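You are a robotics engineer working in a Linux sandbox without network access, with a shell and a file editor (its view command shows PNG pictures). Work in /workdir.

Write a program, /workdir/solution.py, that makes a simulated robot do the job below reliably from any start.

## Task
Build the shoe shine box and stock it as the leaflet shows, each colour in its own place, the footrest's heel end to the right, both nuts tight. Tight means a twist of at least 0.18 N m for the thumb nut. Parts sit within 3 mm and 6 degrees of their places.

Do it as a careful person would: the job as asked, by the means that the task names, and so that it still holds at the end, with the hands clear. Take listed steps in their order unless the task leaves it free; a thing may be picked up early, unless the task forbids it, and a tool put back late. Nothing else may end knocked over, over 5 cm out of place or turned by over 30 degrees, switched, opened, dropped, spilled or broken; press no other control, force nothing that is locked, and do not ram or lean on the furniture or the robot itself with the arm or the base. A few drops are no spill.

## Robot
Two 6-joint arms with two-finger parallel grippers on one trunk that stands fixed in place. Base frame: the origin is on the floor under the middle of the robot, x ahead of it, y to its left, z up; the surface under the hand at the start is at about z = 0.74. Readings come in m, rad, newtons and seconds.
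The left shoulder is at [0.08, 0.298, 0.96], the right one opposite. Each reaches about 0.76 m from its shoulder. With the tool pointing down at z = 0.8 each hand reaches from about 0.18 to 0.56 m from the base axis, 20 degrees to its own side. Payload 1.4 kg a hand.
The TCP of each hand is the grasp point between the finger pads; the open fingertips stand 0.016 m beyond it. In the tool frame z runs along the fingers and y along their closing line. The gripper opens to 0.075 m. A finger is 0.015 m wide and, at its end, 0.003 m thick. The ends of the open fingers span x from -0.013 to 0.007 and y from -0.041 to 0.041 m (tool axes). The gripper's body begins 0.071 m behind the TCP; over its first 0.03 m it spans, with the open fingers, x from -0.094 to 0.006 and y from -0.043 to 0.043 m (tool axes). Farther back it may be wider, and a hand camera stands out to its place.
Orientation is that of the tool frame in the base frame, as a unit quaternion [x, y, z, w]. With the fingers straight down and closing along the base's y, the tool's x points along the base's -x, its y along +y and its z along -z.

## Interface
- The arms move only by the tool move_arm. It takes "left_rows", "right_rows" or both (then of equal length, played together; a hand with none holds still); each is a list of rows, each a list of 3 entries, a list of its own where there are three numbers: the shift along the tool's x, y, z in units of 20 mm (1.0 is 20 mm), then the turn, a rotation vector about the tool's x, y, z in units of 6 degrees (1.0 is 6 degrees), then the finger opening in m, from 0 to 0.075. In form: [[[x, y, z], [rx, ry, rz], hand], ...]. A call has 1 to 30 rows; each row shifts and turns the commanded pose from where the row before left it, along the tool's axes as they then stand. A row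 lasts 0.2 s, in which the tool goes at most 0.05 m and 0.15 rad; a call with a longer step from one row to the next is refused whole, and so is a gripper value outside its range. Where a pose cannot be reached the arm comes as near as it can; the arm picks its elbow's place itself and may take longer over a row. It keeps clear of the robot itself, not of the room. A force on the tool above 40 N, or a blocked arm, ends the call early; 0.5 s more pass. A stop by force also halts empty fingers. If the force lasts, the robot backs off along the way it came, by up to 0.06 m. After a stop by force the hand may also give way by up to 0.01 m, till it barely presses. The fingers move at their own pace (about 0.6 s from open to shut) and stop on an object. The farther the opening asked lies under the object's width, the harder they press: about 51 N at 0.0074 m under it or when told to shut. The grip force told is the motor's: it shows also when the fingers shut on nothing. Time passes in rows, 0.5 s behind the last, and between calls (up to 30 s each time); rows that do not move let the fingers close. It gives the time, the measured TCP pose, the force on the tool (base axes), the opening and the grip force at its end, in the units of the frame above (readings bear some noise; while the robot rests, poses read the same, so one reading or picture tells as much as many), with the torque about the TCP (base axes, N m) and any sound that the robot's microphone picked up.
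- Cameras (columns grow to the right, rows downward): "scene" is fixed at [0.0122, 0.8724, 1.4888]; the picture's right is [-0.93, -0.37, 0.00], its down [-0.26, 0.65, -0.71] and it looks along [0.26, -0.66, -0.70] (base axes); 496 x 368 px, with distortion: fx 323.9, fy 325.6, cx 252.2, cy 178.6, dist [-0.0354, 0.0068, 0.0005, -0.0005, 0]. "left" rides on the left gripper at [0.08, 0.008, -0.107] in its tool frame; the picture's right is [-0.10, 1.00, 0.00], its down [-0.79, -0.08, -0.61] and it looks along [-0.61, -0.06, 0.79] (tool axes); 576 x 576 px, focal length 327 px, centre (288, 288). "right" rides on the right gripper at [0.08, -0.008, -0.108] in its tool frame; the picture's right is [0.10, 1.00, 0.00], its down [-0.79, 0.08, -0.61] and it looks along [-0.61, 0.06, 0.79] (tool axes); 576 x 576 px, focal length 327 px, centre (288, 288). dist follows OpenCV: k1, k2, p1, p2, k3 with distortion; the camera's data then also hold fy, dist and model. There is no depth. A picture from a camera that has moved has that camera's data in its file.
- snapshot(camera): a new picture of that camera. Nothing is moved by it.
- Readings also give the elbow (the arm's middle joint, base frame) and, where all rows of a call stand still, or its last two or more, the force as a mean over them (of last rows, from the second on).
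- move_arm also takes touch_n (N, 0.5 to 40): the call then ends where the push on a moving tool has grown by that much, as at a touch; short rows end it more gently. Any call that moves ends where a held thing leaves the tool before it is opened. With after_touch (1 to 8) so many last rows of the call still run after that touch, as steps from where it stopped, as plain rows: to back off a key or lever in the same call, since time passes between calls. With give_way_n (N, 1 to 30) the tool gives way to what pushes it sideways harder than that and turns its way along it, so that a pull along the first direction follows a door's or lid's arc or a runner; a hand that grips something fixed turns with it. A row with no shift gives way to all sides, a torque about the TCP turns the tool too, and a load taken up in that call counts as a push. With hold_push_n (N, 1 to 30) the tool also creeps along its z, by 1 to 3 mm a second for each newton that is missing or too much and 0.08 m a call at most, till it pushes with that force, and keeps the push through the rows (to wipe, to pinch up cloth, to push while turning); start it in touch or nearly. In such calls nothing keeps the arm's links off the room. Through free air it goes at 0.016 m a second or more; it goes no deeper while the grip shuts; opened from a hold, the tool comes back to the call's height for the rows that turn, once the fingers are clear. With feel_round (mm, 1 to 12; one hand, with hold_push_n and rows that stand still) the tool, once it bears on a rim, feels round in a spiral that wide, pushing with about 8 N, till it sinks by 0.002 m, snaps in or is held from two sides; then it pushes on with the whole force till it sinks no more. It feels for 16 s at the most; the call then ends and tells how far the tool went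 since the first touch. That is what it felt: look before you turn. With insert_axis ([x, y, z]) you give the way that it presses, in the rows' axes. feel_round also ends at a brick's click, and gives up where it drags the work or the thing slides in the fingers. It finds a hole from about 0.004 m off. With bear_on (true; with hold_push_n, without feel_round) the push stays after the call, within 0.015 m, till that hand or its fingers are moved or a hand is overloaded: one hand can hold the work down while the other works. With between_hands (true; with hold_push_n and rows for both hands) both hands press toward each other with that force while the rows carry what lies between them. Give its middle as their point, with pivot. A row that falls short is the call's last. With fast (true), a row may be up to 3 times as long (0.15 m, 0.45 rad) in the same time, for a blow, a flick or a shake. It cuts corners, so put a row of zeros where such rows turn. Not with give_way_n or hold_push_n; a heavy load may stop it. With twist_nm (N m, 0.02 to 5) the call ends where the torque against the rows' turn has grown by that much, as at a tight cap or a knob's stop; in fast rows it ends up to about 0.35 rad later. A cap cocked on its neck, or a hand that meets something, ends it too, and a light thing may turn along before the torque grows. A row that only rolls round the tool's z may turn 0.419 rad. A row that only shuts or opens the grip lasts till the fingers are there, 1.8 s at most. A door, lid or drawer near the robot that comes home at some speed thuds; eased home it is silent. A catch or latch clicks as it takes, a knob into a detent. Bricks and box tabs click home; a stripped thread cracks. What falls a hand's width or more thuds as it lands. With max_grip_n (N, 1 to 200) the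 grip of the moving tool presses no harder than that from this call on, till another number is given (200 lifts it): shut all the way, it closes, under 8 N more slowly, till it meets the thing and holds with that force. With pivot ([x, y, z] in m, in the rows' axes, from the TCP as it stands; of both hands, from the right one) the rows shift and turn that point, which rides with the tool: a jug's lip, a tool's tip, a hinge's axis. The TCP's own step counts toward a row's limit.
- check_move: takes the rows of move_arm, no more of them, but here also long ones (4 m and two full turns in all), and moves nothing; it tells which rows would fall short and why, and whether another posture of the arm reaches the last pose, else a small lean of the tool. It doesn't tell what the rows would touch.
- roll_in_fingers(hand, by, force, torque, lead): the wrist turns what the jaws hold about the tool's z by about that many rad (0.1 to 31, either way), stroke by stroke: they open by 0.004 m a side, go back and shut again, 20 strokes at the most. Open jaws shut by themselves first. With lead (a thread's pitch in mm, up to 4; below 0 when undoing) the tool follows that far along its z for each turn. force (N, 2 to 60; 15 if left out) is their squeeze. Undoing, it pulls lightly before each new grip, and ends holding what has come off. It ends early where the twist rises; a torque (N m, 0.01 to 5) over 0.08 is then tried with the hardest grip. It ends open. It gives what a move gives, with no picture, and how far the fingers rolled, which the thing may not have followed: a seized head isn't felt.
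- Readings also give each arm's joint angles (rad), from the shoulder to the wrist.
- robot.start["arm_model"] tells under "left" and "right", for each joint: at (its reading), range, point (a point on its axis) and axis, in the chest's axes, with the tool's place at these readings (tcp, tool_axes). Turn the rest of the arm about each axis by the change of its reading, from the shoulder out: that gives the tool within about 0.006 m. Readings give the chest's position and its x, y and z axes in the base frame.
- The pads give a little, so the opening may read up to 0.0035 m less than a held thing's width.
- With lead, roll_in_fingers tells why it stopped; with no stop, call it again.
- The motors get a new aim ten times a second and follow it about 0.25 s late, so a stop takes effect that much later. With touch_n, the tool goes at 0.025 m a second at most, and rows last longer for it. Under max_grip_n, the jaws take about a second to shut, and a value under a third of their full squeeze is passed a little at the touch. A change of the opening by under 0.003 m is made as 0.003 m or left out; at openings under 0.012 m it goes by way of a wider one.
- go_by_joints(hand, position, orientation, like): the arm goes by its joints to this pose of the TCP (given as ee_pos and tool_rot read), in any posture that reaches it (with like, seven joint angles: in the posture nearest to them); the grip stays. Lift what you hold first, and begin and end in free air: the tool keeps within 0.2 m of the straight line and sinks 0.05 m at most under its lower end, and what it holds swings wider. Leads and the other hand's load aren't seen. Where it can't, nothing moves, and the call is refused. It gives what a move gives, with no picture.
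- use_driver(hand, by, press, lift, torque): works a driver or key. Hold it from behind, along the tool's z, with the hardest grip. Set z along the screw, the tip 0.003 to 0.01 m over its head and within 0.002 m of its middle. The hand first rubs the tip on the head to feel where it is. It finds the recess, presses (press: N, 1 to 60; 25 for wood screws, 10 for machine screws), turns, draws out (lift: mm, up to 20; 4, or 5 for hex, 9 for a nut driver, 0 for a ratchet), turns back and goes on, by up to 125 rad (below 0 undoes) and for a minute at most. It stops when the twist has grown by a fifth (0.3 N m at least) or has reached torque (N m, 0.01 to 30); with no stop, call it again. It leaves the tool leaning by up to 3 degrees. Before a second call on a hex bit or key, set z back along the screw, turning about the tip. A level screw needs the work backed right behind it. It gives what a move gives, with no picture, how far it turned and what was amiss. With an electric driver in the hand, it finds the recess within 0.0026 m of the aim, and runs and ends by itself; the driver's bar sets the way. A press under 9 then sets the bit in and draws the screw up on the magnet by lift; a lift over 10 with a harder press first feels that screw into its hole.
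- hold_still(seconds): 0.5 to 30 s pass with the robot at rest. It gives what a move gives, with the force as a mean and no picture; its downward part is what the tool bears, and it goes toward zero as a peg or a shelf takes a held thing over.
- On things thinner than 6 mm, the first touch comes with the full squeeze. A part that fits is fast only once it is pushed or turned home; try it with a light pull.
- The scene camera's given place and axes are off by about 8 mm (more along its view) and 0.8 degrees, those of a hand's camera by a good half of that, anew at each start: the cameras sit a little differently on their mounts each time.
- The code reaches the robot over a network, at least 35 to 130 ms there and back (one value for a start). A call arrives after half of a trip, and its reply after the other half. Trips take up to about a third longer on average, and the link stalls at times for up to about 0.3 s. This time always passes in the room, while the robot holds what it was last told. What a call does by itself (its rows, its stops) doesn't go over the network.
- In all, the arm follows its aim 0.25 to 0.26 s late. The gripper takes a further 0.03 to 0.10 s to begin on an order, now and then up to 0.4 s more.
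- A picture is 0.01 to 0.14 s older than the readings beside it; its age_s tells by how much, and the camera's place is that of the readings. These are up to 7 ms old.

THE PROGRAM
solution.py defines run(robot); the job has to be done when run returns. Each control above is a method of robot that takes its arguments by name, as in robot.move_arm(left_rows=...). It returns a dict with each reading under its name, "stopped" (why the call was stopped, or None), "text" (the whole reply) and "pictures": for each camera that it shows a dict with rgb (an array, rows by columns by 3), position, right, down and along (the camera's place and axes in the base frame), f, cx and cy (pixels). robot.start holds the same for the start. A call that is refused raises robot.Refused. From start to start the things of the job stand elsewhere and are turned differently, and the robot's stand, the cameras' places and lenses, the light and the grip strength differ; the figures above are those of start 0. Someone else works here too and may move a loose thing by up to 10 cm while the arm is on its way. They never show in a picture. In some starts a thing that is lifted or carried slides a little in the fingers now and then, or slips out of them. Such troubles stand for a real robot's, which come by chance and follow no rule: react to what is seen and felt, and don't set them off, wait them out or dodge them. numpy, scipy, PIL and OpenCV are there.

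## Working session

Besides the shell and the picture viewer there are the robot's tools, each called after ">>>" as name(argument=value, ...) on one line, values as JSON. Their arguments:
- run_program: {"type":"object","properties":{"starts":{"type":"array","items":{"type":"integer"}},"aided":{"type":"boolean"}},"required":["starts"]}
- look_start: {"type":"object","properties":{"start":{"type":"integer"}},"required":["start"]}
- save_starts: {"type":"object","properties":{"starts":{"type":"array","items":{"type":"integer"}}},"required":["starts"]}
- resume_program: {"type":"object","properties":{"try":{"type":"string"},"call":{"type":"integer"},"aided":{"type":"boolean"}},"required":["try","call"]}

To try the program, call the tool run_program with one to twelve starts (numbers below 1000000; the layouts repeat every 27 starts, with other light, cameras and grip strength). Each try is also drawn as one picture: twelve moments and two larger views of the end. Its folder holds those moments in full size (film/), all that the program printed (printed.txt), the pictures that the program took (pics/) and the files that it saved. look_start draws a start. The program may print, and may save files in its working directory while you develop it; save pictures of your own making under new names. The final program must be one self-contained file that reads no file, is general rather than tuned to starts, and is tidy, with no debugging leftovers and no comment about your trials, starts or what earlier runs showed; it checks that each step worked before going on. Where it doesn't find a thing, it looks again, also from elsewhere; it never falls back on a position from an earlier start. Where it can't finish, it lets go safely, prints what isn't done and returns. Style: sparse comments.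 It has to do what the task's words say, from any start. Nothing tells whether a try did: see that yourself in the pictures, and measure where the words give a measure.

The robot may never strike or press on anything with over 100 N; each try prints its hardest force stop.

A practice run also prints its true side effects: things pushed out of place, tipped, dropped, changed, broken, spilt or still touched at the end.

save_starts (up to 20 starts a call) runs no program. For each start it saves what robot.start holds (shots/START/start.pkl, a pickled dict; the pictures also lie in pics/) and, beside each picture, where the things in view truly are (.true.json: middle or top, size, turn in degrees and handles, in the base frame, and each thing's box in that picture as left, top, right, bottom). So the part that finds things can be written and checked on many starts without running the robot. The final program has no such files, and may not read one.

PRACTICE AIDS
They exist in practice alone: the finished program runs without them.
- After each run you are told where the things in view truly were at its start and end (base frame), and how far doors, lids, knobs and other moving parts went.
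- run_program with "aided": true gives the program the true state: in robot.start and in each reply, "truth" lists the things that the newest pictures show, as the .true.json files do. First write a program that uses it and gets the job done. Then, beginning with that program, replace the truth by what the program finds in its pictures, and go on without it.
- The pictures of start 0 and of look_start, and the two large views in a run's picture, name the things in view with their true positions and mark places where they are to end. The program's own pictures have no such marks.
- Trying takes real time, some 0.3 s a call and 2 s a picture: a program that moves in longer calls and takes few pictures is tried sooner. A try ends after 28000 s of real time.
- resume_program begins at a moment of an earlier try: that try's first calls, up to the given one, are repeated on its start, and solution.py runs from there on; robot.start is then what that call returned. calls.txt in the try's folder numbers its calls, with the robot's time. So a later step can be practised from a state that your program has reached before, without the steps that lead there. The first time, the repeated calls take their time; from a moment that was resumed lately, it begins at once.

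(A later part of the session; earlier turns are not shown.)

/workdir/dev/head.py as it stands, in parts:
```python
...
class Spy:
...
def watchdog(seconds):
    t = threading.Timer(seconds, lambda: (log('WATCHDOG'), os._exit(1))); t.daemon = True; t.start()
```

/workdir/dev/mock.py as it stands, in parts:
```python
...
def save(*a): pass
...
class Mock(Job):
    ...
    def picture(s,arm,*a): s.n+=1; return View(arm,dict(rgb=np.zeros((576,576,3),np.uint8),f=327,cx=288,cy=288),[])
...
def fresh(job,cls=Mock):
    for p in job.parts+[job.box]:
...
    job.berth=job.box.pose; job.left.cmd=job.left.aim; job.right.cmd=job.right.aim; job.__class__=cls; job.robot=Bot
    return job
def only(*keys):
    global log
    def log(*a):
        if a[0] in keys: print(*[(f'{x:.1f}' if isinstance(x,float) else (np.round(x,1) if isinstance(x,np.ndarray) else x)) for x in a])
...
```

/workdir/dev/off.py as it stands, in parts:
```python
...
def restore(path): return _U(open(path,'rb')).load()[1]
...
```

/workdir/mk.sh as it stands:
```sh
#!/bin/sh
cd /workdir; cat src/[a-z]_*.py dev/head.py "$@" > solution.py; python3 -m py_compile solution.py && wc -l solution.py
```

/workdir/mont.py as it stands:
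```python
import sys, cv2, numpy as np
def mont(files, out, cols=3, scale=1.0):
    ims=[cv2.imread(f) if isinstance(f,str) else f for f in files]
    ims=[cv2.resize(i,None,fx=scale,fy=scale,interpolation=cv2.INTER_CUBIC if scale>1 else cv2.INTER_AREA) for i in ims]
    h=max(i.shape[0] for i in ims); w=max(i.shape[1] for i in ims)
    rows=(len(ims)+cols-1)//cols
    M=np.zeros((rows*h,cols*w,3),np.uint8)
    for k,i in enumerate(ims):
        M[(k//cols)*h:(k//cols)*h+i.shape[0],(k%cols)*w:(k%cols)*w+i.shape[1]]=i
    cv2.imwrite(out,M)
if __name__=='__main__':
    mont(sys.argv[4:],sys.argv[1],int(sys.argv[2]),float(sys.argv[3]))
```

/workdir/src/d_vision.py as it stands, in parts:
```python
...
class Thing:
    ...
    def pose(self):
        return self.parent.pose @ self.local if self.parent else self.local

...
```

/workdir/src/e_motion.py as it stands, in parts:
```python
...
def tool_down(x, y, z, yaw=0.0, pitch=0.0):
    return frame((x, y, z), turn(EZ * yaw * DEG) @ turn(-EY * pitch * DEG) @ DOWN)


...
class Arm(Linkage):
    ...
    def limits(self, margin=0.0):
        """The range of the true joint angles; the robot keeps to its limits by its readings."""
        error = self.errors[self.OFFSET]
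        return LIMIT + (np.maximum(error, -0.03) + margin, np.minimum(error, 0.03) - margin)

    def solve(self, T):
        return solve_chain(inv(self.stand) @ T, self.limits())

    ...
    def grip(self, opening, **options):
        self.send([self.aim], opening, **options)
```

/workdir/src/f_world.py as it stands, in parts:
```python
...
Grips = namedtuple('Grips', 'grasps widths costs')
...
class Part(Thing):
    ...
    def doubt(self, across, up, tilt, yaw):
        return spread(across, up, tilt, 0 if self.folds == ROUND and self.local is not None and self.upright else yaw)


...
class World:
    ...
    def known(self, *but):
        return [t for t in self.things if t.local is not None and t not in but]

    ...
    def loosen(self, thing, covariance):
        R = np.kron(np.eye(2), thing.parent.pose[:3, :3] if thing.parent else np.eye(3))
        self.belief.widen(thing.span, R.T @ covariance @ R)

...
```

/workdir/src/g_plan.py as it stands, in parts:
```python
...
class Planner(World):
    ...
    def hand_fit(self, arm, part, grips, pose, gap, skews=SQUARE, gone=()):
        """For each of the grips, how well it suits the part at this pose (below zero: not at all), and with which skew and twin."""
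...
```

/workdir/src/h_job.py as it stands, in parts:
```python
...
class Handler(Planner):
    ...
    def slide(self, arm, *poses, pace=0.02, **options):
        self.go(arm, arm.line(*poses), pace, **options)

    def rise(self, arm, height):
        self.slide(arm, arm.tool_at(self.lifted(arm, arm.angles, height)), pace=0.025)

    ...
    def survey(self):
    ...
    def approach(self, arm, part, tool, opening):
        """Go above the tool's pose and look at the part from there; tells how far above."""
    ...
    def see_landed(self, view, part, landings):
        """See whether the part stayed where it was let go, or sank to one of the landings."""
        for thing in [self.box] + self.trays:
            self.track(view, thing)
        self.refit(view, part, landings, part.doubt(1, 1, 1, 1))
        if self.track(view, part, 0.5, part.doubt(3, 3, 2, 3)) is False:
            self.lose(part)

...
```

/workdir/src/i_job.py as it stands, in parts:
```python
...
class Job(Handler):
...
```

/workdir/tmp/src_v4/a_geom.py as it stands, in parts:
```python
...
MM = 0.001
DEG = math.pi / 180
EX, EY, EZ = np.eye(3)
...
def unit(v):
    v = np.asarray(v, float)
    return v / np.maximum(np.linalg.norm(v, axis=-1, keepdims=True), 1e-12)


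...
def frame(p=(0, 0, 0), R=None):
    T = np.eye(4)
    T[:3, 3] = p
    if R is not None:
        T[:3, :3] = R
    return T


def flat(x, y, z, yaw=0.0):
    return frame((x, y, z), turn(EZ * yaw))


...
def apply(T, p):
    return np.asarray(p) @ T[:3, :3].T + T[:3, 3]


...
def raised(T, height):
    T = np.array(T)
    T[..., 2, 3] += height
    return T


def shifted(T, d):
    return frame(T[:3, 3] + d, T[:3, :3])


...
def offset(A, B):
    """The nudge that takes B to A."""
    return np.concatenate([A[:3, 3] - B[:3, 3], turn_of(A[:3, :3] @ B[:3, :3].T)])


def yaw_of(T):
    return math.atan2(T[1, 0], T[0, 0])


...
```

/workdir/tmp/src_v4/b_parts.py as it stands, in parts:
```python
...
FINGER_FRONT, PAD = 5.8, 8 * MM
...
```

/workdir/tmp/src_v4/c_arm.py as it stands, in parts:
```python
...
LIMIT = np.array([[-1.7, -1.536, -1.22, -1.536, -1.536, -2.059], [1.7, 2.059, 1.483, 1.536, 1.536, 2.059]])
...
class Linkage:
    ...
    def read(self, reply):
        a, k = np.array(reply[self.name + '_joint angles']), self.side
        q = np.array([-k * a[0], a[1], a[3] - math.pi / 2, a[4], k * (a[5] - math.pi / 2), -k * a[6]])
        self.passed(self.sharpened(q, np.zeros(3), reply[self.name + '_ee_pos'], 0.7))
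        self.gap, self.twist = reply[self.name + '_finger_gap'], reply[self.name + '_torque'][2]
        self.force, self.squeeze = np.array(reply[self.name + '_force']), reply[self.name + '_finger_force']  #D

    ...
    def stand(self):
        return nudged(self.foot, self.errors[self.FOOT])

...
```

```bash
cd /workdir && sed -n 130,235p src/b_parts.py && cat dev/off.py dev/mock.py dev/modes.py dev/drop.py dev/full.py
```

```text
        s.ring(0, 0, z, 19.8, -1)
    s.paint = 'own'
    s.rod(0, 0, 31.1, 46, 19.9, 1.2, ends=(0.3, 1))
    return s.done()


def make_dauber():
    s = Shape(None, 2.5)
    s.rod(0, 0, 0, 24, 6, ends=(1, 0))
    s.paint = 'own'
    s.rod(0, 0, 24, 56, 6, ends=(0, 0))
    s.rod(0, 0, 56, 64, 12.1, 0.7, ends=(1, 0))
    s.paint = 'tuft'
    s.rod(0, 0, 64, 78, 11.2, 2, ends=(0, 0.2), weight=0.3)
    return s.done()


def make_brush():
    s = Shape('own')
    s.block(-39, 39, -24, 24, 26, 48, 3.5)
    s.paint = None
    s.block(-35, 35, -20, 20, 0, 27, weight=0.15)
    return s.done()


def make_carton():
    s = Shape('own')
    s.block(-39, 39, -24, 24, 0, 64)
    return s.done()


def make_flask():
    s = Shape('white')
    s.block(-39, 39, -24, 24, 0, 63.5, 4)
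    s.paint = 'teal'
    s.rod(0, 0, 63.5, 83, 14.2, 1.5, ends=(0.7, 1))
    return s.done()


# ---------------------------------------------------------------- the robot's body

# Sections of a finger: z, x of its back edge, y of its inner face and of its outer face.
FINGER = ((15.4, -4.9, -0.5, 2.7), (6, -14.1, 0.05, 4.55), (-6, -24.9, 0.7, 6.4), (-20, -37.5, 1.5, 10.9),
          (-35, -50.4, 2.3, 17.3), (-48, -70.4, 3.0, 22.7), (-57, -93, 3.5, 24.5), (-67, -93, 3.7, 24.5))
FINGER_FRONT, PAD = 5.8, 8 * MM


def finger_rings(gap, side):
    return [np.array([(x, side * (gap * 500 + y), z) for x, y in
                      ((FINGER_FRONT, inner), (FINGER_FRONT, outer), (back, outer), (back, inner))])
            for z, back, inner, outer in FINGER]


@cache
def make_hand(gap_mm):
    s = Shape(None)
    for side in (1, -1):
        rings = finger_rings(gap_mm * MM, side)
        for i, j in ((0, 2), (2, 4), (4, 5), (5, 7)):
            s.solid(np.vstack(rings[i:j + 1]))
        for a, b in zip(rings[:4], rings[1:5]):
            s.line(a[1], b[1])
            s.line(a[3], b[3])
        s.line(rings[0][0], rings[0][1], weight=2)
    s.block(-94, 6, -43, 43, -95, -64, edges=False)
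    s.rod(-44, 0, -215, -95, 32, ends=(0, 0), weight=0)
    return s.done()


@cache
def hand_balls(gap_mm):
    """Balls (x, y, z, radius) that cover a hand with its camera; the fingers' come first."""
    balls, sections = [], np.array(FINGER[::-1])
    for z in (13.8, 10, 5.5, 0, -6, -13, -21, -31, -43, -57):
        back, inner, outer = (np.interp(z, sections[:, 0], sections[:, k]) for k in (1, 2, 3))
        r = (outer - inner) / 2
        for x in np.linspace(back + r, FINGER_FRONT - r, 1 + math.ceil((FINGER_FRONT - back - 2 * r) / (2 + 1.5 * r))):
            balls += [(x, side * (gap_mm / 2 + inner + r), z, r) for side in (1, -1)]
    balls += [(x, y, -80, 16) for x in (-81, -62, -44, -26, -7) for y in (-29, -10, 10, 29)]
    balls += [(-44, 0, z, r) for z, r in ((-115, 34), (-145, 36), (-175, 44))]
    balls += [(x, 0, -115, 12) for x in (0, 20, 40, 60)] + [(86, y, -116, 19) for y in (-7, 7)]
    return np.array(balls) * MM


@cache
def make_stalk():
    s = Shape(None)
    s.block(-20, 80, -12, 12, -122, -108, edges=False)
    s.block(73, 99, -21, 21, -130, -102, edges=False)
    return s.done()


@cache
def make_link(length_mm, radius_mm):
    s = Shape(None)
    s.rod(0, 0, -radius_mm, length_mm + radius_mm, radius_mm, ends=(0, 0), weight=0)
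    return s.done()


@cache
def make_trunk():
    s = Shape(None)
    s.block(-100, 182, -375, 375, 800, 895, edges=False)
    for y in (-300, 300):
        s.rod(60, y, 880, 1000, 62, ends=(0, 0), weight=0)
    return s.done()
import sys,pickle,glob,time,os
sys.path.insert(0,'/workdir')
for _f in sorted(glob.glob('/workdir/src/[a-y]_*.py')): exec(compile(open(_f).read(),_f,'exec'))
np.set_printoptions(precision=2,suppress=True,linewidth=200)
from mont import mont
def load(f): return pickle.load(open(f,'rb'))
def paint(view,bodies,scale=1,box=None,others=(),gamma=1):
    im=view.rgb[:,:,::-1]
    if gamma!=1: im=(255*(im/255.)**gamma).astype(np.uint8)
    im=cv2.resize(im,None,fx=scale,fy=scale,interpolation=cv2.INTER_CUBIC)
    for sh,T in bodies:
        o=Outline(view,sh,T,list(others)+[(s,P,.25*MM) for s,P in bodies if P is not T])
        if o.count:
            for p in o.uv: cv2.circle(im,tuple(((p+.5)*scale*16-8).astype(int).tolist()),8 if scale<2 else 12,(0,255,0),-1,cv2.LINE_AA,4)
    if box: x0,y0,x1,y1=box;im=im[::-1,::-1][int(y0*scale):int(y1*scale),int(x0*scale):int(x1*scale)][::-1,::-1]
    return np.ascontiguousarray(im[::-1,::-1])
VERBOSE=True
def log(*a):
    if VERBOSE: print(*[(f'{x:.1f}' if isinstance(x,float) else (np.round(x,1) if isinstance(x,np.ndarray) else x)) for x in a])
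class Fake:
    def __init__(s,start): s.start=start;s.next=None
    def snapshot(s,camera): return s.next
class _U(pickle.Unpickler):
    def persistent_load(s,k): return None if k=='robot' else globals()[k]
def _fat(s,d): s.__dict__.update(d);s.light=cv2.GaussianBlur(LINEAR[s.rgb],(0,0),.7)
View.__setstate__=_fat
def restore(path): return _U(open(path,'rb')).load()[1]
def last(n,name): return sorted(glob.glob(f'/workdir/runs/*_start{n}/{name}'))[-1]
import json
def pic(run,call):
    d=sorted(glob.glob('/workdir/runs/'+run+'*'))[-1];fs=sorted((f for f in glob.glob(d+'/pics/*.png') if 'scene' not in f),key=lambda f:int(f.split('/')[-1].split('_')[0]))
    calls=[int(l.split()[0]) for l in open(d+'/calls.txt') if 'snapshot' in l]
    f=fs[len(fs)-len(calls)+calls.index(call)]
    j=json.load(open(f[:-4]+'.json')); j['rgb']=cv2.imread(f)[:,:,::-1].copy(); j['name']=f.split('_')[-1][:-4]
    return j
def view_at(job,run,call):
    """Rebuilds the View of a snapshot call, setting the arm's joints from the camera's pose."""
    j=pic(run,call); arm=job.left if j['name']=='left' else job.right
    arm.q=solve_chain(inv(arm.foot)@camera_of(j)@inv(arm.mount))[0]
    job.robot=Fake(None); job.robot.next={'pictures':{arm.name:j}}
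    return job.picture(arm)
def snaps(run):
    d=sorted(glob.glob('/workdir/runs/'+run+'*'))[-1]
    return [int(l.split()[0]) for l in open(d+'/calls.txt') if 'snapshot' in l]
import traceback
def excuse():
    e=sys.exc_info()[1]
    return str(e) if isinstance(e,Trouble) else traceback.format_exc()
def at(run,call):
    """The job as it stood at a snapshot, with that view."""
    d=sorted(glob.glob('/workdir/runs/'+run+'*'))[-1]; job=restore(d+'/box.pk'); f=open(d+'/states.pk','rb')
    while True:
        c,name,arms,things,P=pickle.load(f)
        if c>=call: break
    job.belief.P=P; all_=job.arms+job.things
    for a,r in zip(job.arms,arms): a.q,a.slack,a.errors,a.gap,a.opening=r; a.held=None; a.aim=a.q
    for t,(n,col,loc,par,seat) in zip(job.things,things):
        t.name,t.colour,t.local,t.parent,t.seat=n,col,loc,None if par is None else all_[par],seat
        if par is not None and par<2: all_[par].held=t
        if isinstance(t,Part): g=Part(t.kind); t.usual,t.spare,t.shape,t.weight=g.usual,g.spare,g.shape,g.weight
    arm=job.left if name=='left' else job.right
    return job,View(arm,pic(run,c),[(s,T,-6*MM) for s,T in job.other(arm).bodies()])
exec(open('/workdir/dev/off.py').read())
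CALLS=[0]
def save(*a): pass
class Bot:
    class Refused(Exception): pass
class Mock(Job):
    """Kinematics only: no contacts, and every fit succeeds."""
    n=0; clock=0; want=0.026; turns=0
    def call(s,control,**k):
        s.n+=1; s.clock+=.7
        for a in s.arms:
            if k.get('hand')==a.name: a.cmd=a.q
            rows=k.get(a.name+'_rows')
            if rows:
                assert len(rows)<=30; s.clock+=.2*len(rows)
                T=chain(a.cmd)[0]
                for sh,w,g in rows:
                    assert norm(sh)<=2.5 and norm(w)*6*DEG<=.15
                    T=T@frame(np.array(sh)*.02,turn(np.array(w)*6*DEG)); a.cmd=aim=solve_chain(T)[0]
                    aim=aim-(a.held.weight*droop(aim) if a.held else 0); a.passed(np.clip(a.q,aim-a.drag*.9,aim+a.drag*.9))
                a.gap=g or s.want; a.twist=.4
        stop=None
        if 'twist_nm' in k:
            s.turns+=1; stop='torque' if s.turns%3==0 else None
        return {'stopped':stop,'text':''}
    def grasp(s,arm,part,grasp,width,skew=(0,0)): s.want=width; Job.grasp(s,arm,part,grasp,width,skew)
    def hand_over(s,part,leg): s.want=leg.taker.width; Job.hand_over(s,part,leg)
    def picture(s,arm,*a): s.n+=1; return View(arm,dict(rgb=np.zeros((576,576,3),np.uint8),f=327,cx=288,cy=288),[])
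    def track(s,*a,**k): return True
    def refit(s,v,part,starts,S):
        if len(starts)<4: s.put(part,starts[0],S,part.parent)
    def nut_height(s,arm,nut): Job.nut_height(s,arm,nut); return .001
def fresh(job,cls=Mock):
    for p in job.parts+[job.box]:
        f=Part(p.kind); p.usual,p.spare,p.squeeze,p.shape=f.usual,f.spare,f.squeeze,f.shape; p.tight=False; p.weight=f.weight; p.last=getattr(p,'last',None)
    for a in job.arms: a.load,a.drag,a.bias=0,MM*np.array([5.3,13.5,8,6,6.7,6.6]),np.zeros(6)
    job.berth=job.box.pose; job.left.cmd=job.left.aim; job.right.cmd=job.right.aim; job.__class__=cls; job.robot=Bot
    return job
def only(*keys):
    global log
    def log(*a):
        if a[0] in keys: print(*[(f'{x:.1f}' if isinstance(x,float) else (np.round(x,1) if isinstance(x,np.ndarray) else x)) for x in a])
if __name__=='__main__' and sys.argv[0].endswith('mock.py'):
    only('TROUBLE','stroke',*os.environ.get('K','').split())
    for run in sys.argv[1:]:
        job=fresh(restore(glob.glob(f'/workdir/runs/{run}*/box.pk')[0])); print(run); t=time.time()
        for step in job.open_steps(): job.install(*step)
        print(job.n,'calls',round(job.clock),'s',round(time.time()-t),'cpu')
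        job.wind_up()
import pickle,sys
M={}
for s,v in eval(sys.argv[1]).items():
    st=pickle.load(open(f'/workdir/shots/{s}/start.pkl','rb')); M[round(st['left_ee_pos'][0]*500),round(st['right_ee_pos'][1]*500)]=v
open('/workdir/tmp/o.py','w').write(f'MODES = {M}\n'); print(M.keys())
_run = run
def run(robot):
    watchdog(9000)
    key = round(robot.start['left_ee_pos'][0] * 500), round(robot.start['right_ee_pos'][1] * 500)
    mode = min(MODES, key=lambda k: abs(k[0] - key[0]) + abs(k[1] - key[1]))
    drops, skip = MODES[mode] if abs(mode[0] - key[0]) + abs(mode[1] - key[1]) < 2 else ([], [])
    print('drops', drops)
    global STEPS, STOCKED
    STEPS = [s for i, s in enumerate(STEPS) if i not in skip]; STOCKED -= sum(i < 15 for i in skip)
    pick, install = Job.pick, Job.install
    def dropping(self, part, leg):
        pick(self, part, leg)
        if drops and drops[0][0] == part.name and not hasattr(part, 'dropped'):
            part.dropped = True; arm = leg.arm; f = drops.pop(0)[1]
            if f:
                goal = self.lifted(arm, arm.solve(self.end @ leg.twin @ inv(part.local))[0], 0.06)
                path = between([arm.angles, *self.route(arm, goal, arm.gap)])
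                self.go(arm, path[1:int(len(path) * f)], 0.034)
            log('DROP', part.name, part.pose[:3, 3] * 1e3)
            arm.grip(arm.gap + 0.006); arm.grip(0); arm.gap = min(arm.gap, 0.001)
            raise Trouble('dropped')
    def going(self, name, seat, depth):
        self.end = self.box.pose @ seat
        try: install(self, name, seat, depth)
        except Lost as e:
            log('FAIL', e); print('FAIL', e); save(f'fail{CALLS[0]}', self)
            if name in ('upright', 'footrest', 'nut', 'long divider'): raise
            self.wind_up(); global STOCKED
            STEPS.remove([s for s in STEPS if s[0] == name and abs(s[1] * MM - seat[0, 3]) < 1e-6][0]); STOCKED -= 1
    Job.pick, Job.install = dropping, going
    _run(Spy(robot)); print(CALLS[0], 'calls', f'{time.time() - T0:.0f}s')
_run = run
def run(robot):
    watchdog(9000)
    _run(Spy(robot)); print(CALLS[0], 'calls', f'{time.time() - T0:.0f}s')
```

```bash
cd /workdir && ls runs | tail -20; ls runs/024_start4 runs/024_start4/film | head -60; cat lg.sh vp.py
```

```text
016_start26
017_start0
017_start25
017_start7
018_start25
018_start7
019_start25
019_start7
020_start14
020_start18
020_start3
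021_start1
021_start2
021_start4
022_start4
023_start4
024_start0
024_start11
024_start4
024_start5
runs/024_start4:
box.pk
calls.txt
fail287.pk
film
film.png
log.txt
pics
printed.txt
s153.pk
seek195.pk
seek205.pk
seek215.pk
seek225.pk
seek235.pk
seek245.pk
seek255.pk
seek265.pk
seek275.pk
seek285.pk
solution.py
states.pk

runs/024_start4/film:
00_0s.png
01_30s.png
02_63s.png
03_104s.png
04_137s.png
05_177s.png
06_224s.png
07_283s.png
08_357s.png
09_451s.png
10_564s.png
11_688s.png
#!/bin/sh
d=$(ls -d /workdir/runs/$1* | tail -1); tail -${4:-6} $d/printed.txt; grep -E "$2" $d/log.txt | sed 's/  */ /g; s/\[ /[/g; s/the commanded pose is now the measured one//' | cut -c1-${3:-150}
import sys,glob,cv2,re,numpy as np
from mont import mont
d=sorted(glob.glob('/workdir/runs/'+sys.argv[1]+'*'))[-1];fs=sorted((f for f in glob.glob(d+'/pics/*.png') if 'scene' not in f),key=lambda f:int(f.split('/')[-1].split('_')[0]))
calls=[int(l.split()[0]) for l in open(d+'/calls.txt') if 'snapshot' in l]
fs=fs[len(fs)-len(calls):] if len(fs)>=len(calls) else fs; calls=calls[len(calls)-len(fs):]
ims=[]
for a in sys.argv[4:]:
    k=min((i for i,c in enumerate(calls) if c>=int(a)),default=len(calls)-1)
    im=np.ascontiguousarray(cv2.imread(fs[k])[:400][::-1,::-1]); cv2.putText(im,str(calls[k]),(5,390),0,0.8,(0,0,255),2); ims.append(im)
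mont(ims,'/workdir/tmp/a.png',int(sys.argv[2]),float(sys.argv[3]))
```

```bash
cd /workdir && ./lg.sh 024_start4 "PLAN|PUSH|at push|pushed|TROUBLE|FAIL|track.*green" 170 3 | grep -v find | head -60; ./lg.sh 024_start0 "PLAN|PUSH|at push|pushed|TROUBLE|FAIL|gripped" 170 3 | grep -v find | head -50
```

```text
FAIL fitting the green carton failed again and again
The box is built and stocked, and both nuts are tight.
308 calls 979s
[49] PLAN blue carton 1.3 right [5.4 -0. 47.9] 48.0 42.0 (0, 0) False False
[110] TROUBLE fitting the blue carton the blue carton does not go in
[112] PLAN blue carton 1.9 right [5.3 0.1 46.5] 47.0 42.0 (0, 0) False False
[128] PLAN blue carton 2.0 left [0. 0. 56.] 48.0 0.0 (0, 0) False False
[153] PUSH green carton right [781.9 -262. 766.2] [1.1 86.1 -48.6 -8.3 -7. 83.6] [-10. 31.2 0. -0. -0. -733. ]
[156] track right green carton q 0.97 n 117 s 9 [-1.1 6. 0.9 11.7 15.7 17.1]
[157] at push [0.1 0. 2.3 0.4 -2. 2.3] [816.8 -217.8 739.5] 70.7
[160] track right green carton q 0.90 n 157 s 5 [0.8 -0.5 -0.4 -7.8 -13.4 -1.2]
[160] pushed [11.6 -32.1 -0. 5.3 0.1 687.5]
[160] PUSH green carton right [781.6 -260.1 766.3] [1.3 86.3 -48.9 -8.1 -7.1 83.6] [-8.8 31.5 0. -0. -0. -733. ]
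[162] track right green carton q 0.98 n 120 s 4 [-1.4 4.1 2.2 9.3 10.8 3.1]
[163] at push [0.7 0.5 3.1 1.3 -4.9 0.3] [817.7 -215.4 740.2] 68.2
[166] track right green carton q 0.72 n 169 s 0 [0.4 -0.2 -0.1 1.3 -2. -2.4]
[166] pushed [10.7 -30.8 -0.2 3.6 -9. 716. ]
[166] PLAN none
[166] PUSH green carton right [782.2 -255.9 765.6] [1.6 86.7 -49.6 -7.8 -7.1 83.6] [-8.3 31.4 0. 0. -0. -733. ]
[168] track right green carton q 0.98 n 126 s 6 [-1.1 2.4 2.9 2.2 17.1 -34.9]
[169] at push [1.2 1.5 2.4 0.3 -0.8 3.8] [819.8 -213. 740.4] 65.2
[172] track right green carton q 0.93 n 136 s 1 [0.1 -0.2 -0. -1.4 -0.4 -5.9]
[172] pushed [10.3 -30.3 -0.7 -10. 6. 644.4]
[172] PUSH green carton right [780.6 -249.1 765.3] [2.2 86.2 -48.4 -8.5 -7.1 83.6] [-4.6 32.3 0. -0. -0. -733. ]
[174] track right green carton q 0.96 n 127 s 6 [-1.9 4.7 2.4 15. 16.8 7.9]
[175] at push [0.7 1. 2.6 0.9 -3.4 2.2] [822.2 -207.7 739.4] 60.6
[178] track right green carton q 0.93 n 128 s 0 [0.2 -0.1 -0.1 -0.4 -0.5 -4. ]
[178] pushed [7.9 -31.9 -0.4 2.3 -0.6 672.8]
[178] PLAN none
[178] PUSH green carton right [781.1 -243.2 764.9] [2.7 86.6 -49.2 -8.1 -7.1 83.7] [-4.5 23.1 0. -0. -0. -523.6]
[180] track right green carton q 0.93 n 140 s 4 [-1.2 3.9 2.4 5. -2. 7.2]
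[181] at push [0.8 2.3 4.5 -0.5 -4.2 2.2] [825.2 -204.1 739. ] 57.5
[184] track right green carton q 0.92 n 135 s 11 [1.1 -0.4 -0.5 -9.2 -18.9 7.7]
[184] pushed [6.8 -18.3 0.5 4.3 4.9 455.1]
[184] PLAN none
[184] PLAN none
[184] TROUBLE fitting the green carton the green carton cannot be reached
[195] PLAN none
[195] PLAN none
[195] TROUBLE fitting the green carton the green carton cannot be reached
[205] PLAN none
[205] PLAN none
[205] TROUBLE fitting the green carton the green carton cannot be reached
[215] PLAN none
[215] PLAN none
[215] TROUBLE fitting the green carton the green carton cannot be reached
[225] PLAN none
[225] PLAN none
[225] TROUBLE fitting the green carton the green carton cannot be reached
[235] PLAN none
[235] PLAN none
[235] TROUBLE fitting the green carton the green carton cannot be reached
[245] PLAN none
[245] PLAN none
[245] TROUBLE fitting the green carton the green carton cannot be reached
[255] PLAN none
[255] PLAN none
[255] TROUBLE fitting the green carton the green carton cannot be reached
[265] PLAN none
[265] PLAN none
drops []
The box is built and stocked, and both nuts are tight.
136 calls 480s
[42] gripped 9.0 50.9 [-1.1 -0.2 0.7 -4.2 0.4 -1.1]
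[48] PUSH blue carton right [722.9 -138.1 778. ] [5.2 84.4 -55.8 11.3 23.7 62.1] [-20.1 12.7 0. 0. 0. -523.6]
[52] at push [-19.3 0.6 -27. 16.8 94.5 18.3] [728.6 -82.9 741.1] 105.3
[55] pushed [23.1 -10.5 -1.8 9.1 -6.8 530.1]
[55] PUSH blue carton right [728. -134.5 784. ] [7.3 79.5 -46.4 4.3 14.2 69.9] [-20.3 12.1 0. -0. 0. -523.6]
[58] at push [-0.4 -1.5 -1.9 -5.5 6.9 -2. ] [731.4 -81. 739.6] 105.8
[61] pushed [16.9 -6.6 0.7 -0. -3.8 405.6]
[61] PUSH blue carton right [719.8 -127.4 770.7] [10.3 81.7 -54.9 19.4 3.5 76.7] [-28.2 40.7 0. -0. 0. -1151.9]
[64] at push [2.7 -0.7 2.2 1. -9.9 0.8] [728. -75.5 740.2] 99.1
[67] pushed [22. -31.5 -0.1 0.9 2.3 1003.4]
[67] PUSH blue carton right [706.4 -117.7 770.7] [11.3 77. -45.2 14.4 3.6 76.6] [-22. 35. 0. 0. 0. -942.5]
[70] at push [1.7 0.3 6.5 2.6 -9.1 0.7] [722. -66. 740.] 90.8
[73] pushed [22.6 -31. -0.9 1.8 0.6 863.3]
[73] PUSH blue carton right [703.6 -113.1 769.8] [11.7 76.5 -44. 13.7 3.6 76.6] [-19.3 36.6 0. 0. 0. -942.5]
[76] at push [-0.9 -1.4 -0.8 -0.4 8.1 -0.5] [722.4 -61.7 739.5] 86.3
[79] pushed [19.2 -28.6 0.2 -3.6 2.4 812.5]
[79] PLAN blue carton -0.1 right [-34.1 0. 51.8] 48.0 62.0 (12, -18) [520. 100. 740.] False
[84] gripped 52.9 17.0 [2. 0.7 2.6 8.1 -16.9 4.8]
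[93] PLAN blue carton 2.0 left [1. -0. 49.9] 48.0 7.0 (0, 0) False False
[98] gripped 46.9 9.2 [0.1 0.4 1.9 2.9 -0.2 -0.5]
```

View /workdir/runs/024_start4/film.png

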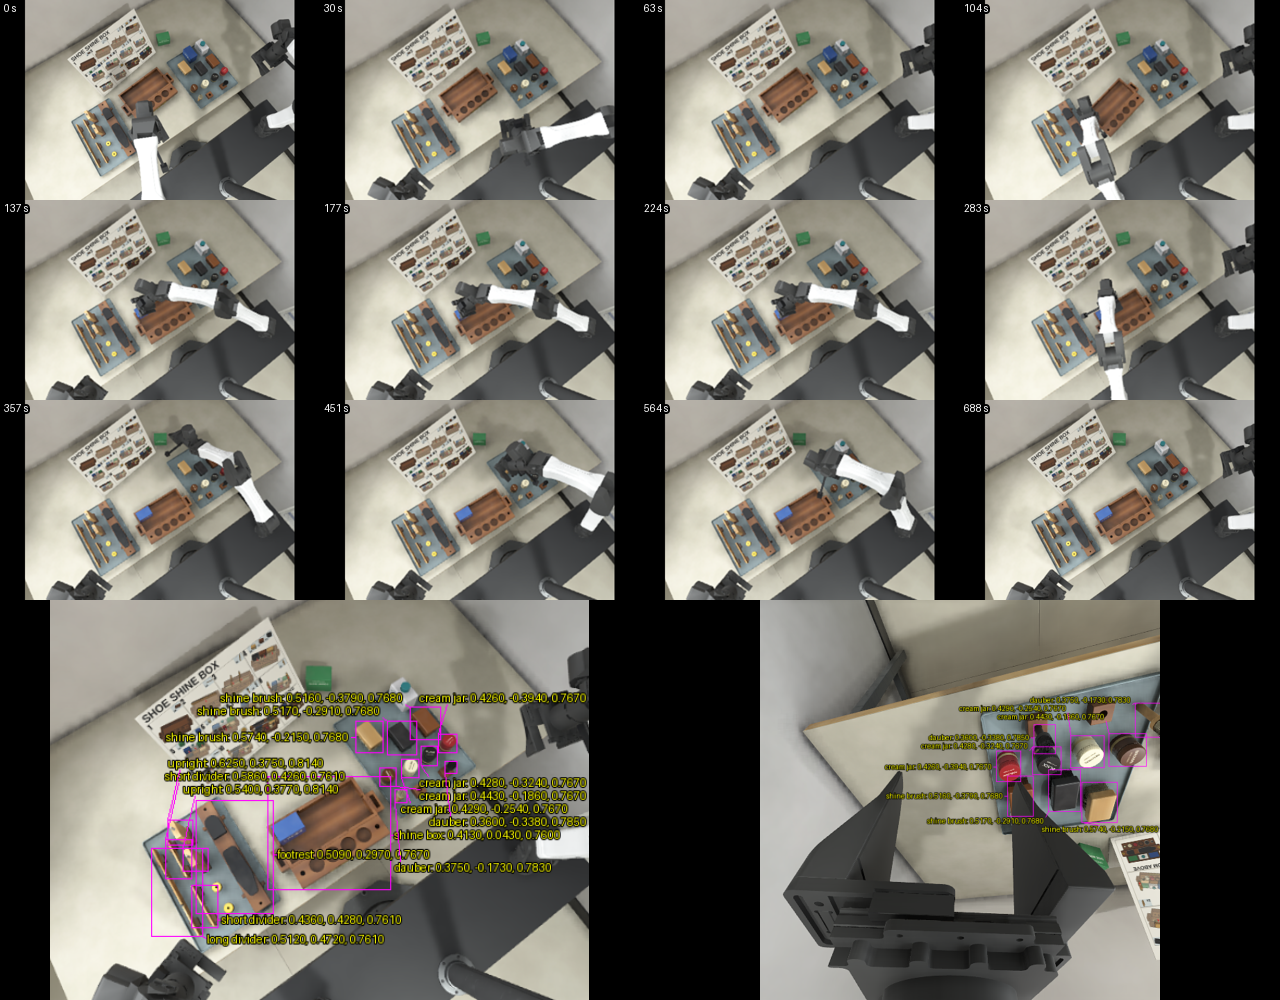

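```bash
cd /workdir && cat > tmp/pinch.py <<'EOF'
def corner_grips():
    rows = [(flat(0, 0, z * MM, s * 45 * DEG) @ tool_down(-39.4 * MM, s * 10.6 * MM, 0, 0, tilt) @ frame(-PAD * EZ), 0.028, 0.002 * z + 0.003 * abs(tilt - 60))
            for s in (1, -1) for z in (25, 35, 45, 54) for tilt in (49, 56, 62, 67)]
    return Grips(*map(np.array, zip(*rows)))
def trial(job):
    arm, g = job.right, corner_grips()
    part = max((p for p in job.parts if p.kind == 'carton' and p.local is not None), key=lambda p: p.pose[0, 3])
    for force in (10, 5, 10):
        fit, _, twin = job.hand_fit(arm, part, g, part.pose, 0.02)
        k = np.argmax(np.where(fit > 0, fit - g.costs, -9))
        print('fit', fit.max(), k, part.name, part.pose[:3, 3], yaw_of(part.pose) / DEG)
        if fit.max() < 0: return
        grasp = part.twins[twin[k]] @ g.grasps[k]
        hover = job.approach(arm, part, part.pose @ grasp, 0.055)
        tool = part.pose @ grasp
        job.slide(arm, raised(tool, 0.6 * hover), tool)
        print('at', offset(arm.pose, tool) * 1e3, part.pose[:3, 3], yaw_of(part.pose) / DEG)
        job.picture(arm)
        arm.grip(0, max_grip_n=force)
        print('gap', arm.gap, arm.squeeze)
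        job.picture(arm)
        arm.grip(0); print('gap', arm.gap, arm.squeeze)
        before = part.pose
        back = unit((arm.stand[:3, 3] - tool[:3, 3]) * (1, 1, 0))
        job.slide(arm, shifted(tool, 0.012 * back), pace=0.008, learn=False)
        print('gap', arm.gap, arm.squeeze)
        arm.grip(0.055)
        job.rise(arm, hover)
        job.loosen(part, part.doubt(8, 0.5, 0.5, 6))
        job.see_landed(job.picture(arm), part, [shifted(before, d * back) for d in (0.012, 0, -0.012)])
        if part.local is None: return
        print('moved', offset(part.pose, before) * 1e3)
def run(robot):
    watchdog(1200)
    job = Job(Spy(robot)); job.survey(); save('box', job); trial(job)
EOF
cat > tmp/t.py <<'EOF'
exec(open('/workdir/dev/mock.py').read())
exec(open('/workdir/tmp/pinch.py').read())
only()
for r in ('024_start4','024_start0','024_start11','024_start5'):
    job=fresh(restore(f'runs/{r}/box.pk'));print(r);trial(job)
EOF
export OMP_NUM_THREADS=1 OPENBLAS_NUM_THREADS=1; timeout 200 python3 tmp/t.py 2>&1 | grep -E "fit|start|Error|line" ; ./mk.sh tmp/pinch.py
```

```text
024_start4
fit -1.0 0 green carton [ 0.82 -0.22  0.74] 69.90487512654565
024_start0
fit 1.051221576045556 31 blue carton [ 0.73 -0.08  0.74] 104.14259601670966
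fit 1.1855055474679292 31 blue carton [ 0.71 -0.09  0.74] 104.14259601670966
fit 1.2600000000000002 26 blue carton [ 0.7  -0.09  0.74] 104.14259601670966
024_start11
fit -1.0 0 blue carton [ 0.73 -0.1   0.74] 91.3411474891848
024_start5
fit 1.2600000000000002 13 blue carton [ 0.73 -0.3   0.74] 105.31130726759791
fit 1.2600000000000002 12 blue carton [ 0.72 -0.3   0.74] 105.31130726759791
fit 1.2600000000000002 12 blue carton [ 0.71 -0.3   0.74] 105.31130726759791
2712 solution.py
```

```bash
cd /workdir && cat > dev/top.py <<'EOF'
def top(job,extra=(),x0=.3,x1=1.0,y0=-.6,y1=.2,k=800):
    im=np.full((int((x1-x0)*k),int((y1-y0)*k),3),255,np.uint8)
    px=lambda p:np.c_[(y1-p[:,1])*k,(x1-p[:,0])*k].astype(np.int32)
    for sh,T,c in [(t.shape,t.pose,(0,0,0)) for t in job.known()]+[(s,T,(0,0,255)) for s,T in extra]:
        for h in sh.hulls: cv2.polylines(im,[cv2.convexHull(px(apply(T,h)))],True,c,1,cv2.LINE_AA)
    for a in job.arms: cv2.circle(im,tuple(px(a.stand[None,:3,3])[0].tolist()),int(.775*k),(255,0,0),1,cv2.LINE_AA)
    return im
EOF
cat > tmp/t.py <<'EOF'
exec(open('/workdir/dev/mock.py').read())
exec(open('/workdir/tmp/pinch.py').read())
exec(open('/workdir/dev/top.py').read())
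only();ims=[]
for r in ('024_start4','024_start0','024_start11','024_start5'):
    job=fresh(restore(f'runs/{r}/box.pk'));print(r);ims.append(top(job))
    g=corner_grips();part = max((p for p in job.parts if p.kind == 'carton' and p.local is not None), key=lambda p: p.pose[0, 3])
    for arm in job.arms:
        T=part.pose@part.twins[:,None]@g.grasps
        q,room=arm.solve(T); print(arm.name,room.max(),q.reshape(-1,6)[room.argmax()]/DEG,room.argmax())
print(LIMIT/DEG, job.right.stand, job.right.limits()/DEG)
mont(ims,'/workdir/tmp/a.png',2,1)
EOF
export OMP_NUM_THREADS=1 OPENBLAS_NUM_THREADS=1; timeout 200 python3 tmp/t.py; sed -n 1,70p src/c_arm.py; grep -n "def make_leaflet" -A14 src/b_parts.py
```

```text
024_start4
left -1.6210476776204625 [-26.99  92.58 -76.24  11.81 -34.82  16.57] 47
right -0.05622300703058 [ -0.67  89.95 -68.     4.04  23.17 -11.15] 31
024_start0
left 0.3785828917979062 [-28.62  77.73 -43.09 -10.97  -2.31   0.3 ] 47
right 0.16571602857762724 [  5.59  81.71 -55.29  10.3   47.65 -28.14] 31
024_start11
left -0.05760724654615401 [-26.17  89.55 -68.08   2.95 -16.22   6.63] 47
right 0.6898618425044778 [  6.6   68.48 -25.25 -13.51  36.   -18.11] 31
024_start5
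left -1.2435470324195996 [-43.94  92.68 -76.24   7.27  13.08  -5.71] 47
right 0.9082630544572989 [ 11.09  63.02 -12.36 -20.49 -36.85  18.86] 47
[[ -97.4   -88.01  -69.9   -88.01  -88.01 -117.97]
 [  97.4   117.97   84.97   88.01   88.01  117.97]] [[ 1.   -0.   -0.02  0.06]
 [-0.    1.   -0.   -0.3 ]
 [ 0.02  0.    1.    0.96]
 [ 0.    0.    0.    1.  ]] [[ -97.87  -87.93  -69.47  -88.33  -88.89 -114.82]
 [  96.93  118.05   85.4    87.68   87.12  119.69]]


# ---------------------------------------------------------------- arm geometry

UPPER, FORE, WRIST, NOSE, CRANK = 0.264, (0.245, 0.06), 0.074, 0.1663, 0.044
LIMIT = np.array([[-1.7, -1.536, -1.22, -1.536, -1.536, -2.059], [1.7, 2.059, 1.483, 1.536, 1.536, 2.059]])
FLANGE = np.array([[0, 0, 1], [0, 1, 0], [-1, 0, 0.0]])
DOWN = np.diag([-1.0, 1.0, -1.0])


def about(axis, angles):
    i, j = (axis + 1) % 3, (axis + 2) % 3
    R = np.zeros(np.shape(angles) + (3, 3))
    R[..., axis, axis] = 1
    R[..., i, i] = R[..., j, j] = np.cos(angles)
    R[..., j, i] = np.sin(angles)
    R[..., i, j] = -R[..., j, i]
    return R


def chain(q):
    """Tool poses, joint points and joint axes for joint angles (..., 6), from the foot of the arm."""
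    R1 = about(2, q[..., 0])
    R2, R3, R4 = (R1 @ about(1, q[..., 1:k].sum(-1)) for k in (2, 3, 4))
    R5 = R4 @ about(2, q[..., 4])
    R6 = R5 @ about(0, q[..., 5])
    shoulder = 0.02 * R1[..., 0]
    elbow = shoulder + UPPER * R2[..., 2]
    wrist = elbow + FORE[0] * R3[..., 0] + FORE[1] * R3[..., 2]
    knuckle = wrist + WRIST * R4[..., 0]
    T = np.zeros(q.shape[:-1] + (4, 4))
    T[..., :3, :3], T[..., :3, 3], T[..., 3, 3] = R6 @ FLANGE, knuckle + NOSE * R6[..., 0] - CRANK * R6[..., 2], 1
    points = np.stack([0 * shoulder, shoulder, elbow, wrist, knuckle, knuckle], -2)
    axes = np.stack([R1[..., 2], R1[..., 1], R1[..., 1], R1[..., 1], R4[..., 2], R5[..., 0]], -2)
    return T, points, axes


def solve_chain(T, limits=LIMIT):
    """Joint angles for tool poses (..., 4, 4), and the room left to the nearest limit (below zero: none)."""
    R, a = T[..., :3, :3], T[..., :3, 2]
    k = T[..., :3, 3] - NOSE * a - CRANK * R[..., 0]
    q1 = np.arctan2(k[..., 1], k[..., 0])
    c, s = np.cos(q1), np.sin(q1)
    q5 = np.arcsin(np.clip(c * a[..., 1] - s * a[..., 0], -1, 1))
    dip = wrap(np.arctan2(-a[..., 2], c * a[..., 0] + s * a[..., 1]) - 1) + 1
    x, z = np.hypot(k[..., 0], k[..., 1]) - 0.02 - WRIST * np.cos(dip), k[..., 2] + WRIST * np.sin(dip)
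    fore = math.hypot(*FORE)
    bend = (x * x + z * z - UPPER ** 2 - fore ** 2) / (2 * UPPER * fore)
    angle = np.arccos(np.clip(bend, -1, 1))
    q2 = np.arctan2(x, z) - np.arctan2(fore * np.sin(angle), UPPER + fore * np.cos(angle))
    q3 = angle - math.atan2(*FORE)
    rest = np.swapaxes(about(2, q1) @ about(1, dip) @ about(2, q5), -1, -2) @ R
    q = np.stack([q1, q2, q3, dip - q2 - q3, q5, np.arctan2(rest[..., 2, 1], rest[..., 1, 1])], -1)
    room = np.minimum(q - limits[0], limits[1] - q).min(-1)
    return q, np.minimum(room, np.where(bend < 1, angle - 0.2, 0.8 - bend))


def gravity(T, points, axes):
    """Rough torques that the arm's own weight puts on its joints."""
    hand = T[..., :3, 3] - 0.1 * T[..., :3, 2] - CRANK * T[..., :3, 0]
    mid = (points[..., 1:3, :] + points[..., 2:4, :]) / 2
    torque = np.zeros(points.shape[:-1])
    for at, mass, last in ((mid[..., 0, :], 1.3, 2), (mid[..., 1, :], 1.0, 3), (points[..., 4, :], 0.7, 4), (hand, 0.8, 6)):
        lever = at[..., None, :] - points[..., :last, :]
        torque[..., :last] += 9.81 * mass * cross(axes[..., :last, :], lever)[..., 2] * -1
    return torque


def moved_to(point, origin):
    """Turns a nudge about origin into the same nudge about point."""
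55:def make_leaflet():
56-    s = Shape(None, 12.0)
57-    up = np.array([math.sin(33 * DEG), 0, math.cos(33 * DEG)])
58-    corners = [EY * y + up * h for y, h in ((-210, 2), (210, 2), (210, 309), (-210, 309))]
59-    s.solid(corners + [(190, y, 0) for y in (-210, 210)])
60-    for a, b in zip(corners, corners[1:] + corners[:1]):
61-        s.line(a - EX, b - EX)
62-    for y in range(-202, 203, 101):
63-        s.line(EY * y + up * 8 - EX, EY * y + up * 276 - EX, weight=0.5)
64-    for h in (95, 186):
65-        s.line(EY * -202 + up * h - EX, EY * 202 + up * h - EX, weight=0.5)
66-    return s.done()
67-
68-
69-def make_divider(half, notches, notched_top):
```

View /workdir/tmp/a.png

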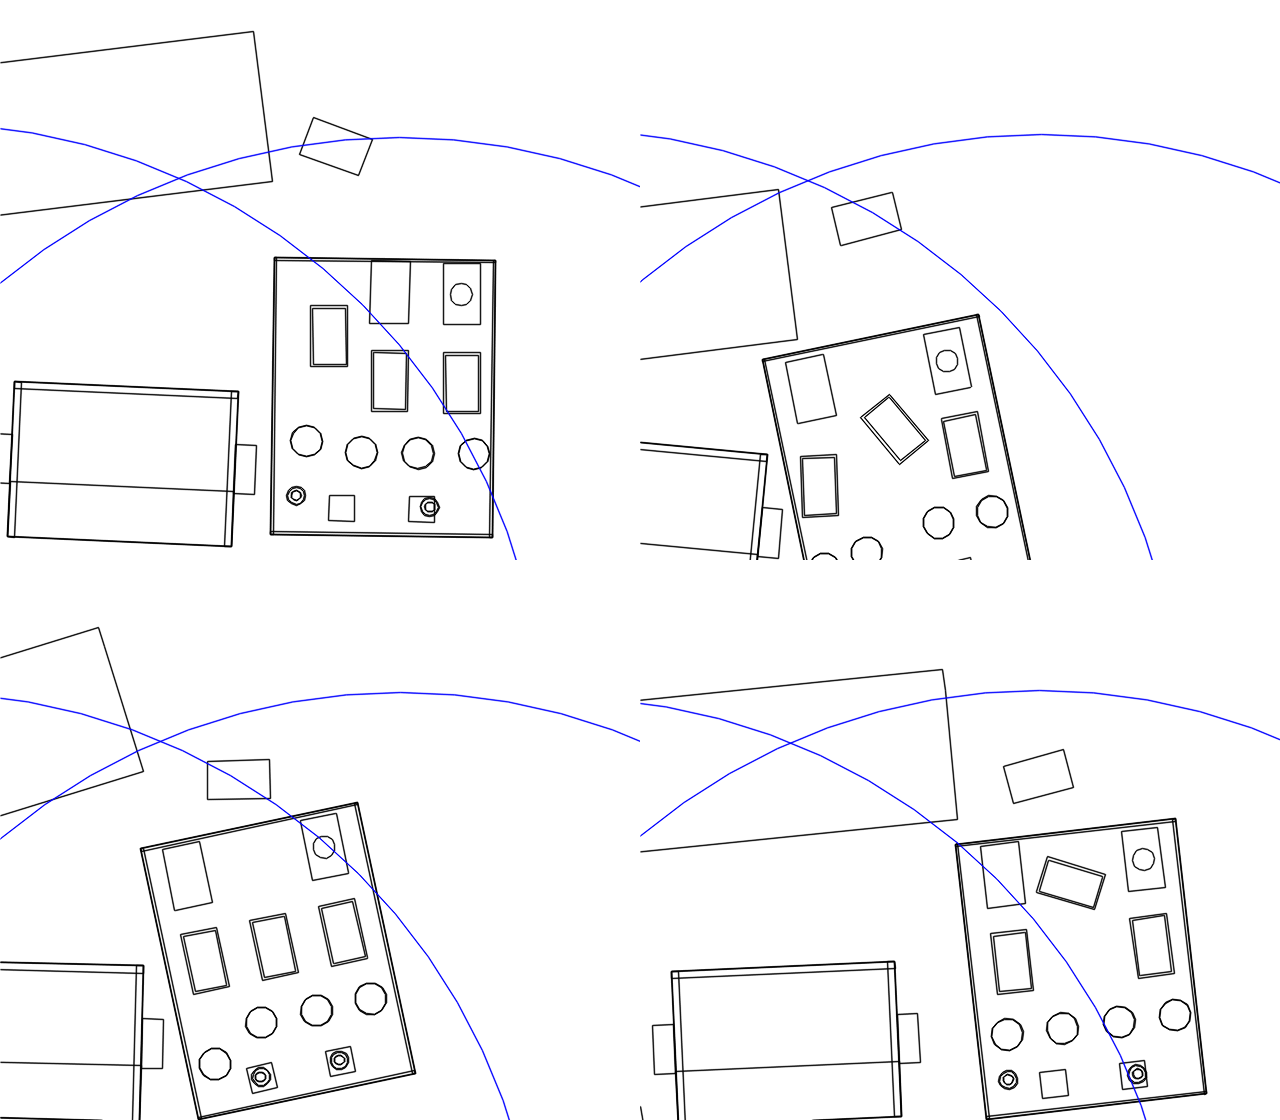

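```bash
cd /workdir && python3 - <<'EOF'
s=open('tmp/pinch.py').read()
s=s.replace("tool_down(-39.4 * MM,","tool_down((D - 53.4) * MM,").replace("0.028, 0.002 * z + 0.003 * abs(tilt - 60))","0.028, 0.002 * z + 0.003 * abs(tilt - 60) - 0.03 * D)").replace("for z in (25, 35, 45, 54) for tilt in (49, 56, 62, 67)]","for z in (25, 35, 45, 54, 59) for tilt in (49, 56, 62, 67, 69) for D in (14, 9)]")
open('tmp/pinch.py','w').write(s)
EOF
cat > tmp/t.py <<'EOF'
exec(open('/workdir/dev/mock.py').read())
exec(open('/workdir/tmp/pinch.py').read())
only()
for r in ('024_start4','024_start0','024_start11','024_start5'):
    job=fresh(restore(f'runs/{r}/box.pk'));print(r);trial(job)
EOF
export OMP_NUM_THREADS=1 OPENBLAS_NUM_THREADS=1; timeout 200 python3 tmp/t.py 2>&1 | grep -E "fit|start|Error|line" ; ./mk.sh tmp/pinch.py
```

```text
024_start4
fit -1.0 0 green carton [ 0.82 -0.22  0.74] 69.90487512654565
024_start0
fit 1.1816203159228236 96 blue carton [ 0.73 -0.08  0.74] 104.14259601670966
fit 1.2600000000000002 96 blue carton [ 0.71 -0.09  0.74] 104.14259601670966
fit 1.2600000000000002 74 blue carton [ 0.7  -0.09  0.74] 104.14259601670966
024_start11
fit -1.0 0 blue carton [ 0.73 -0.1   0.74] 91.3411474891848
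024_start5
fit 1.2600000000000002 32 blue carton [ 0.73 -0.3   0.74] 105.31130726759791
fit 1.2600000000000002 42 blue carton [ 0.72 -0.3   0.74] 105.31130726759791
fit 1.2600000000000002 42 blue carton [ 0.71 -0.3   0.74] 105.31130726759791
2712 solution.py
```

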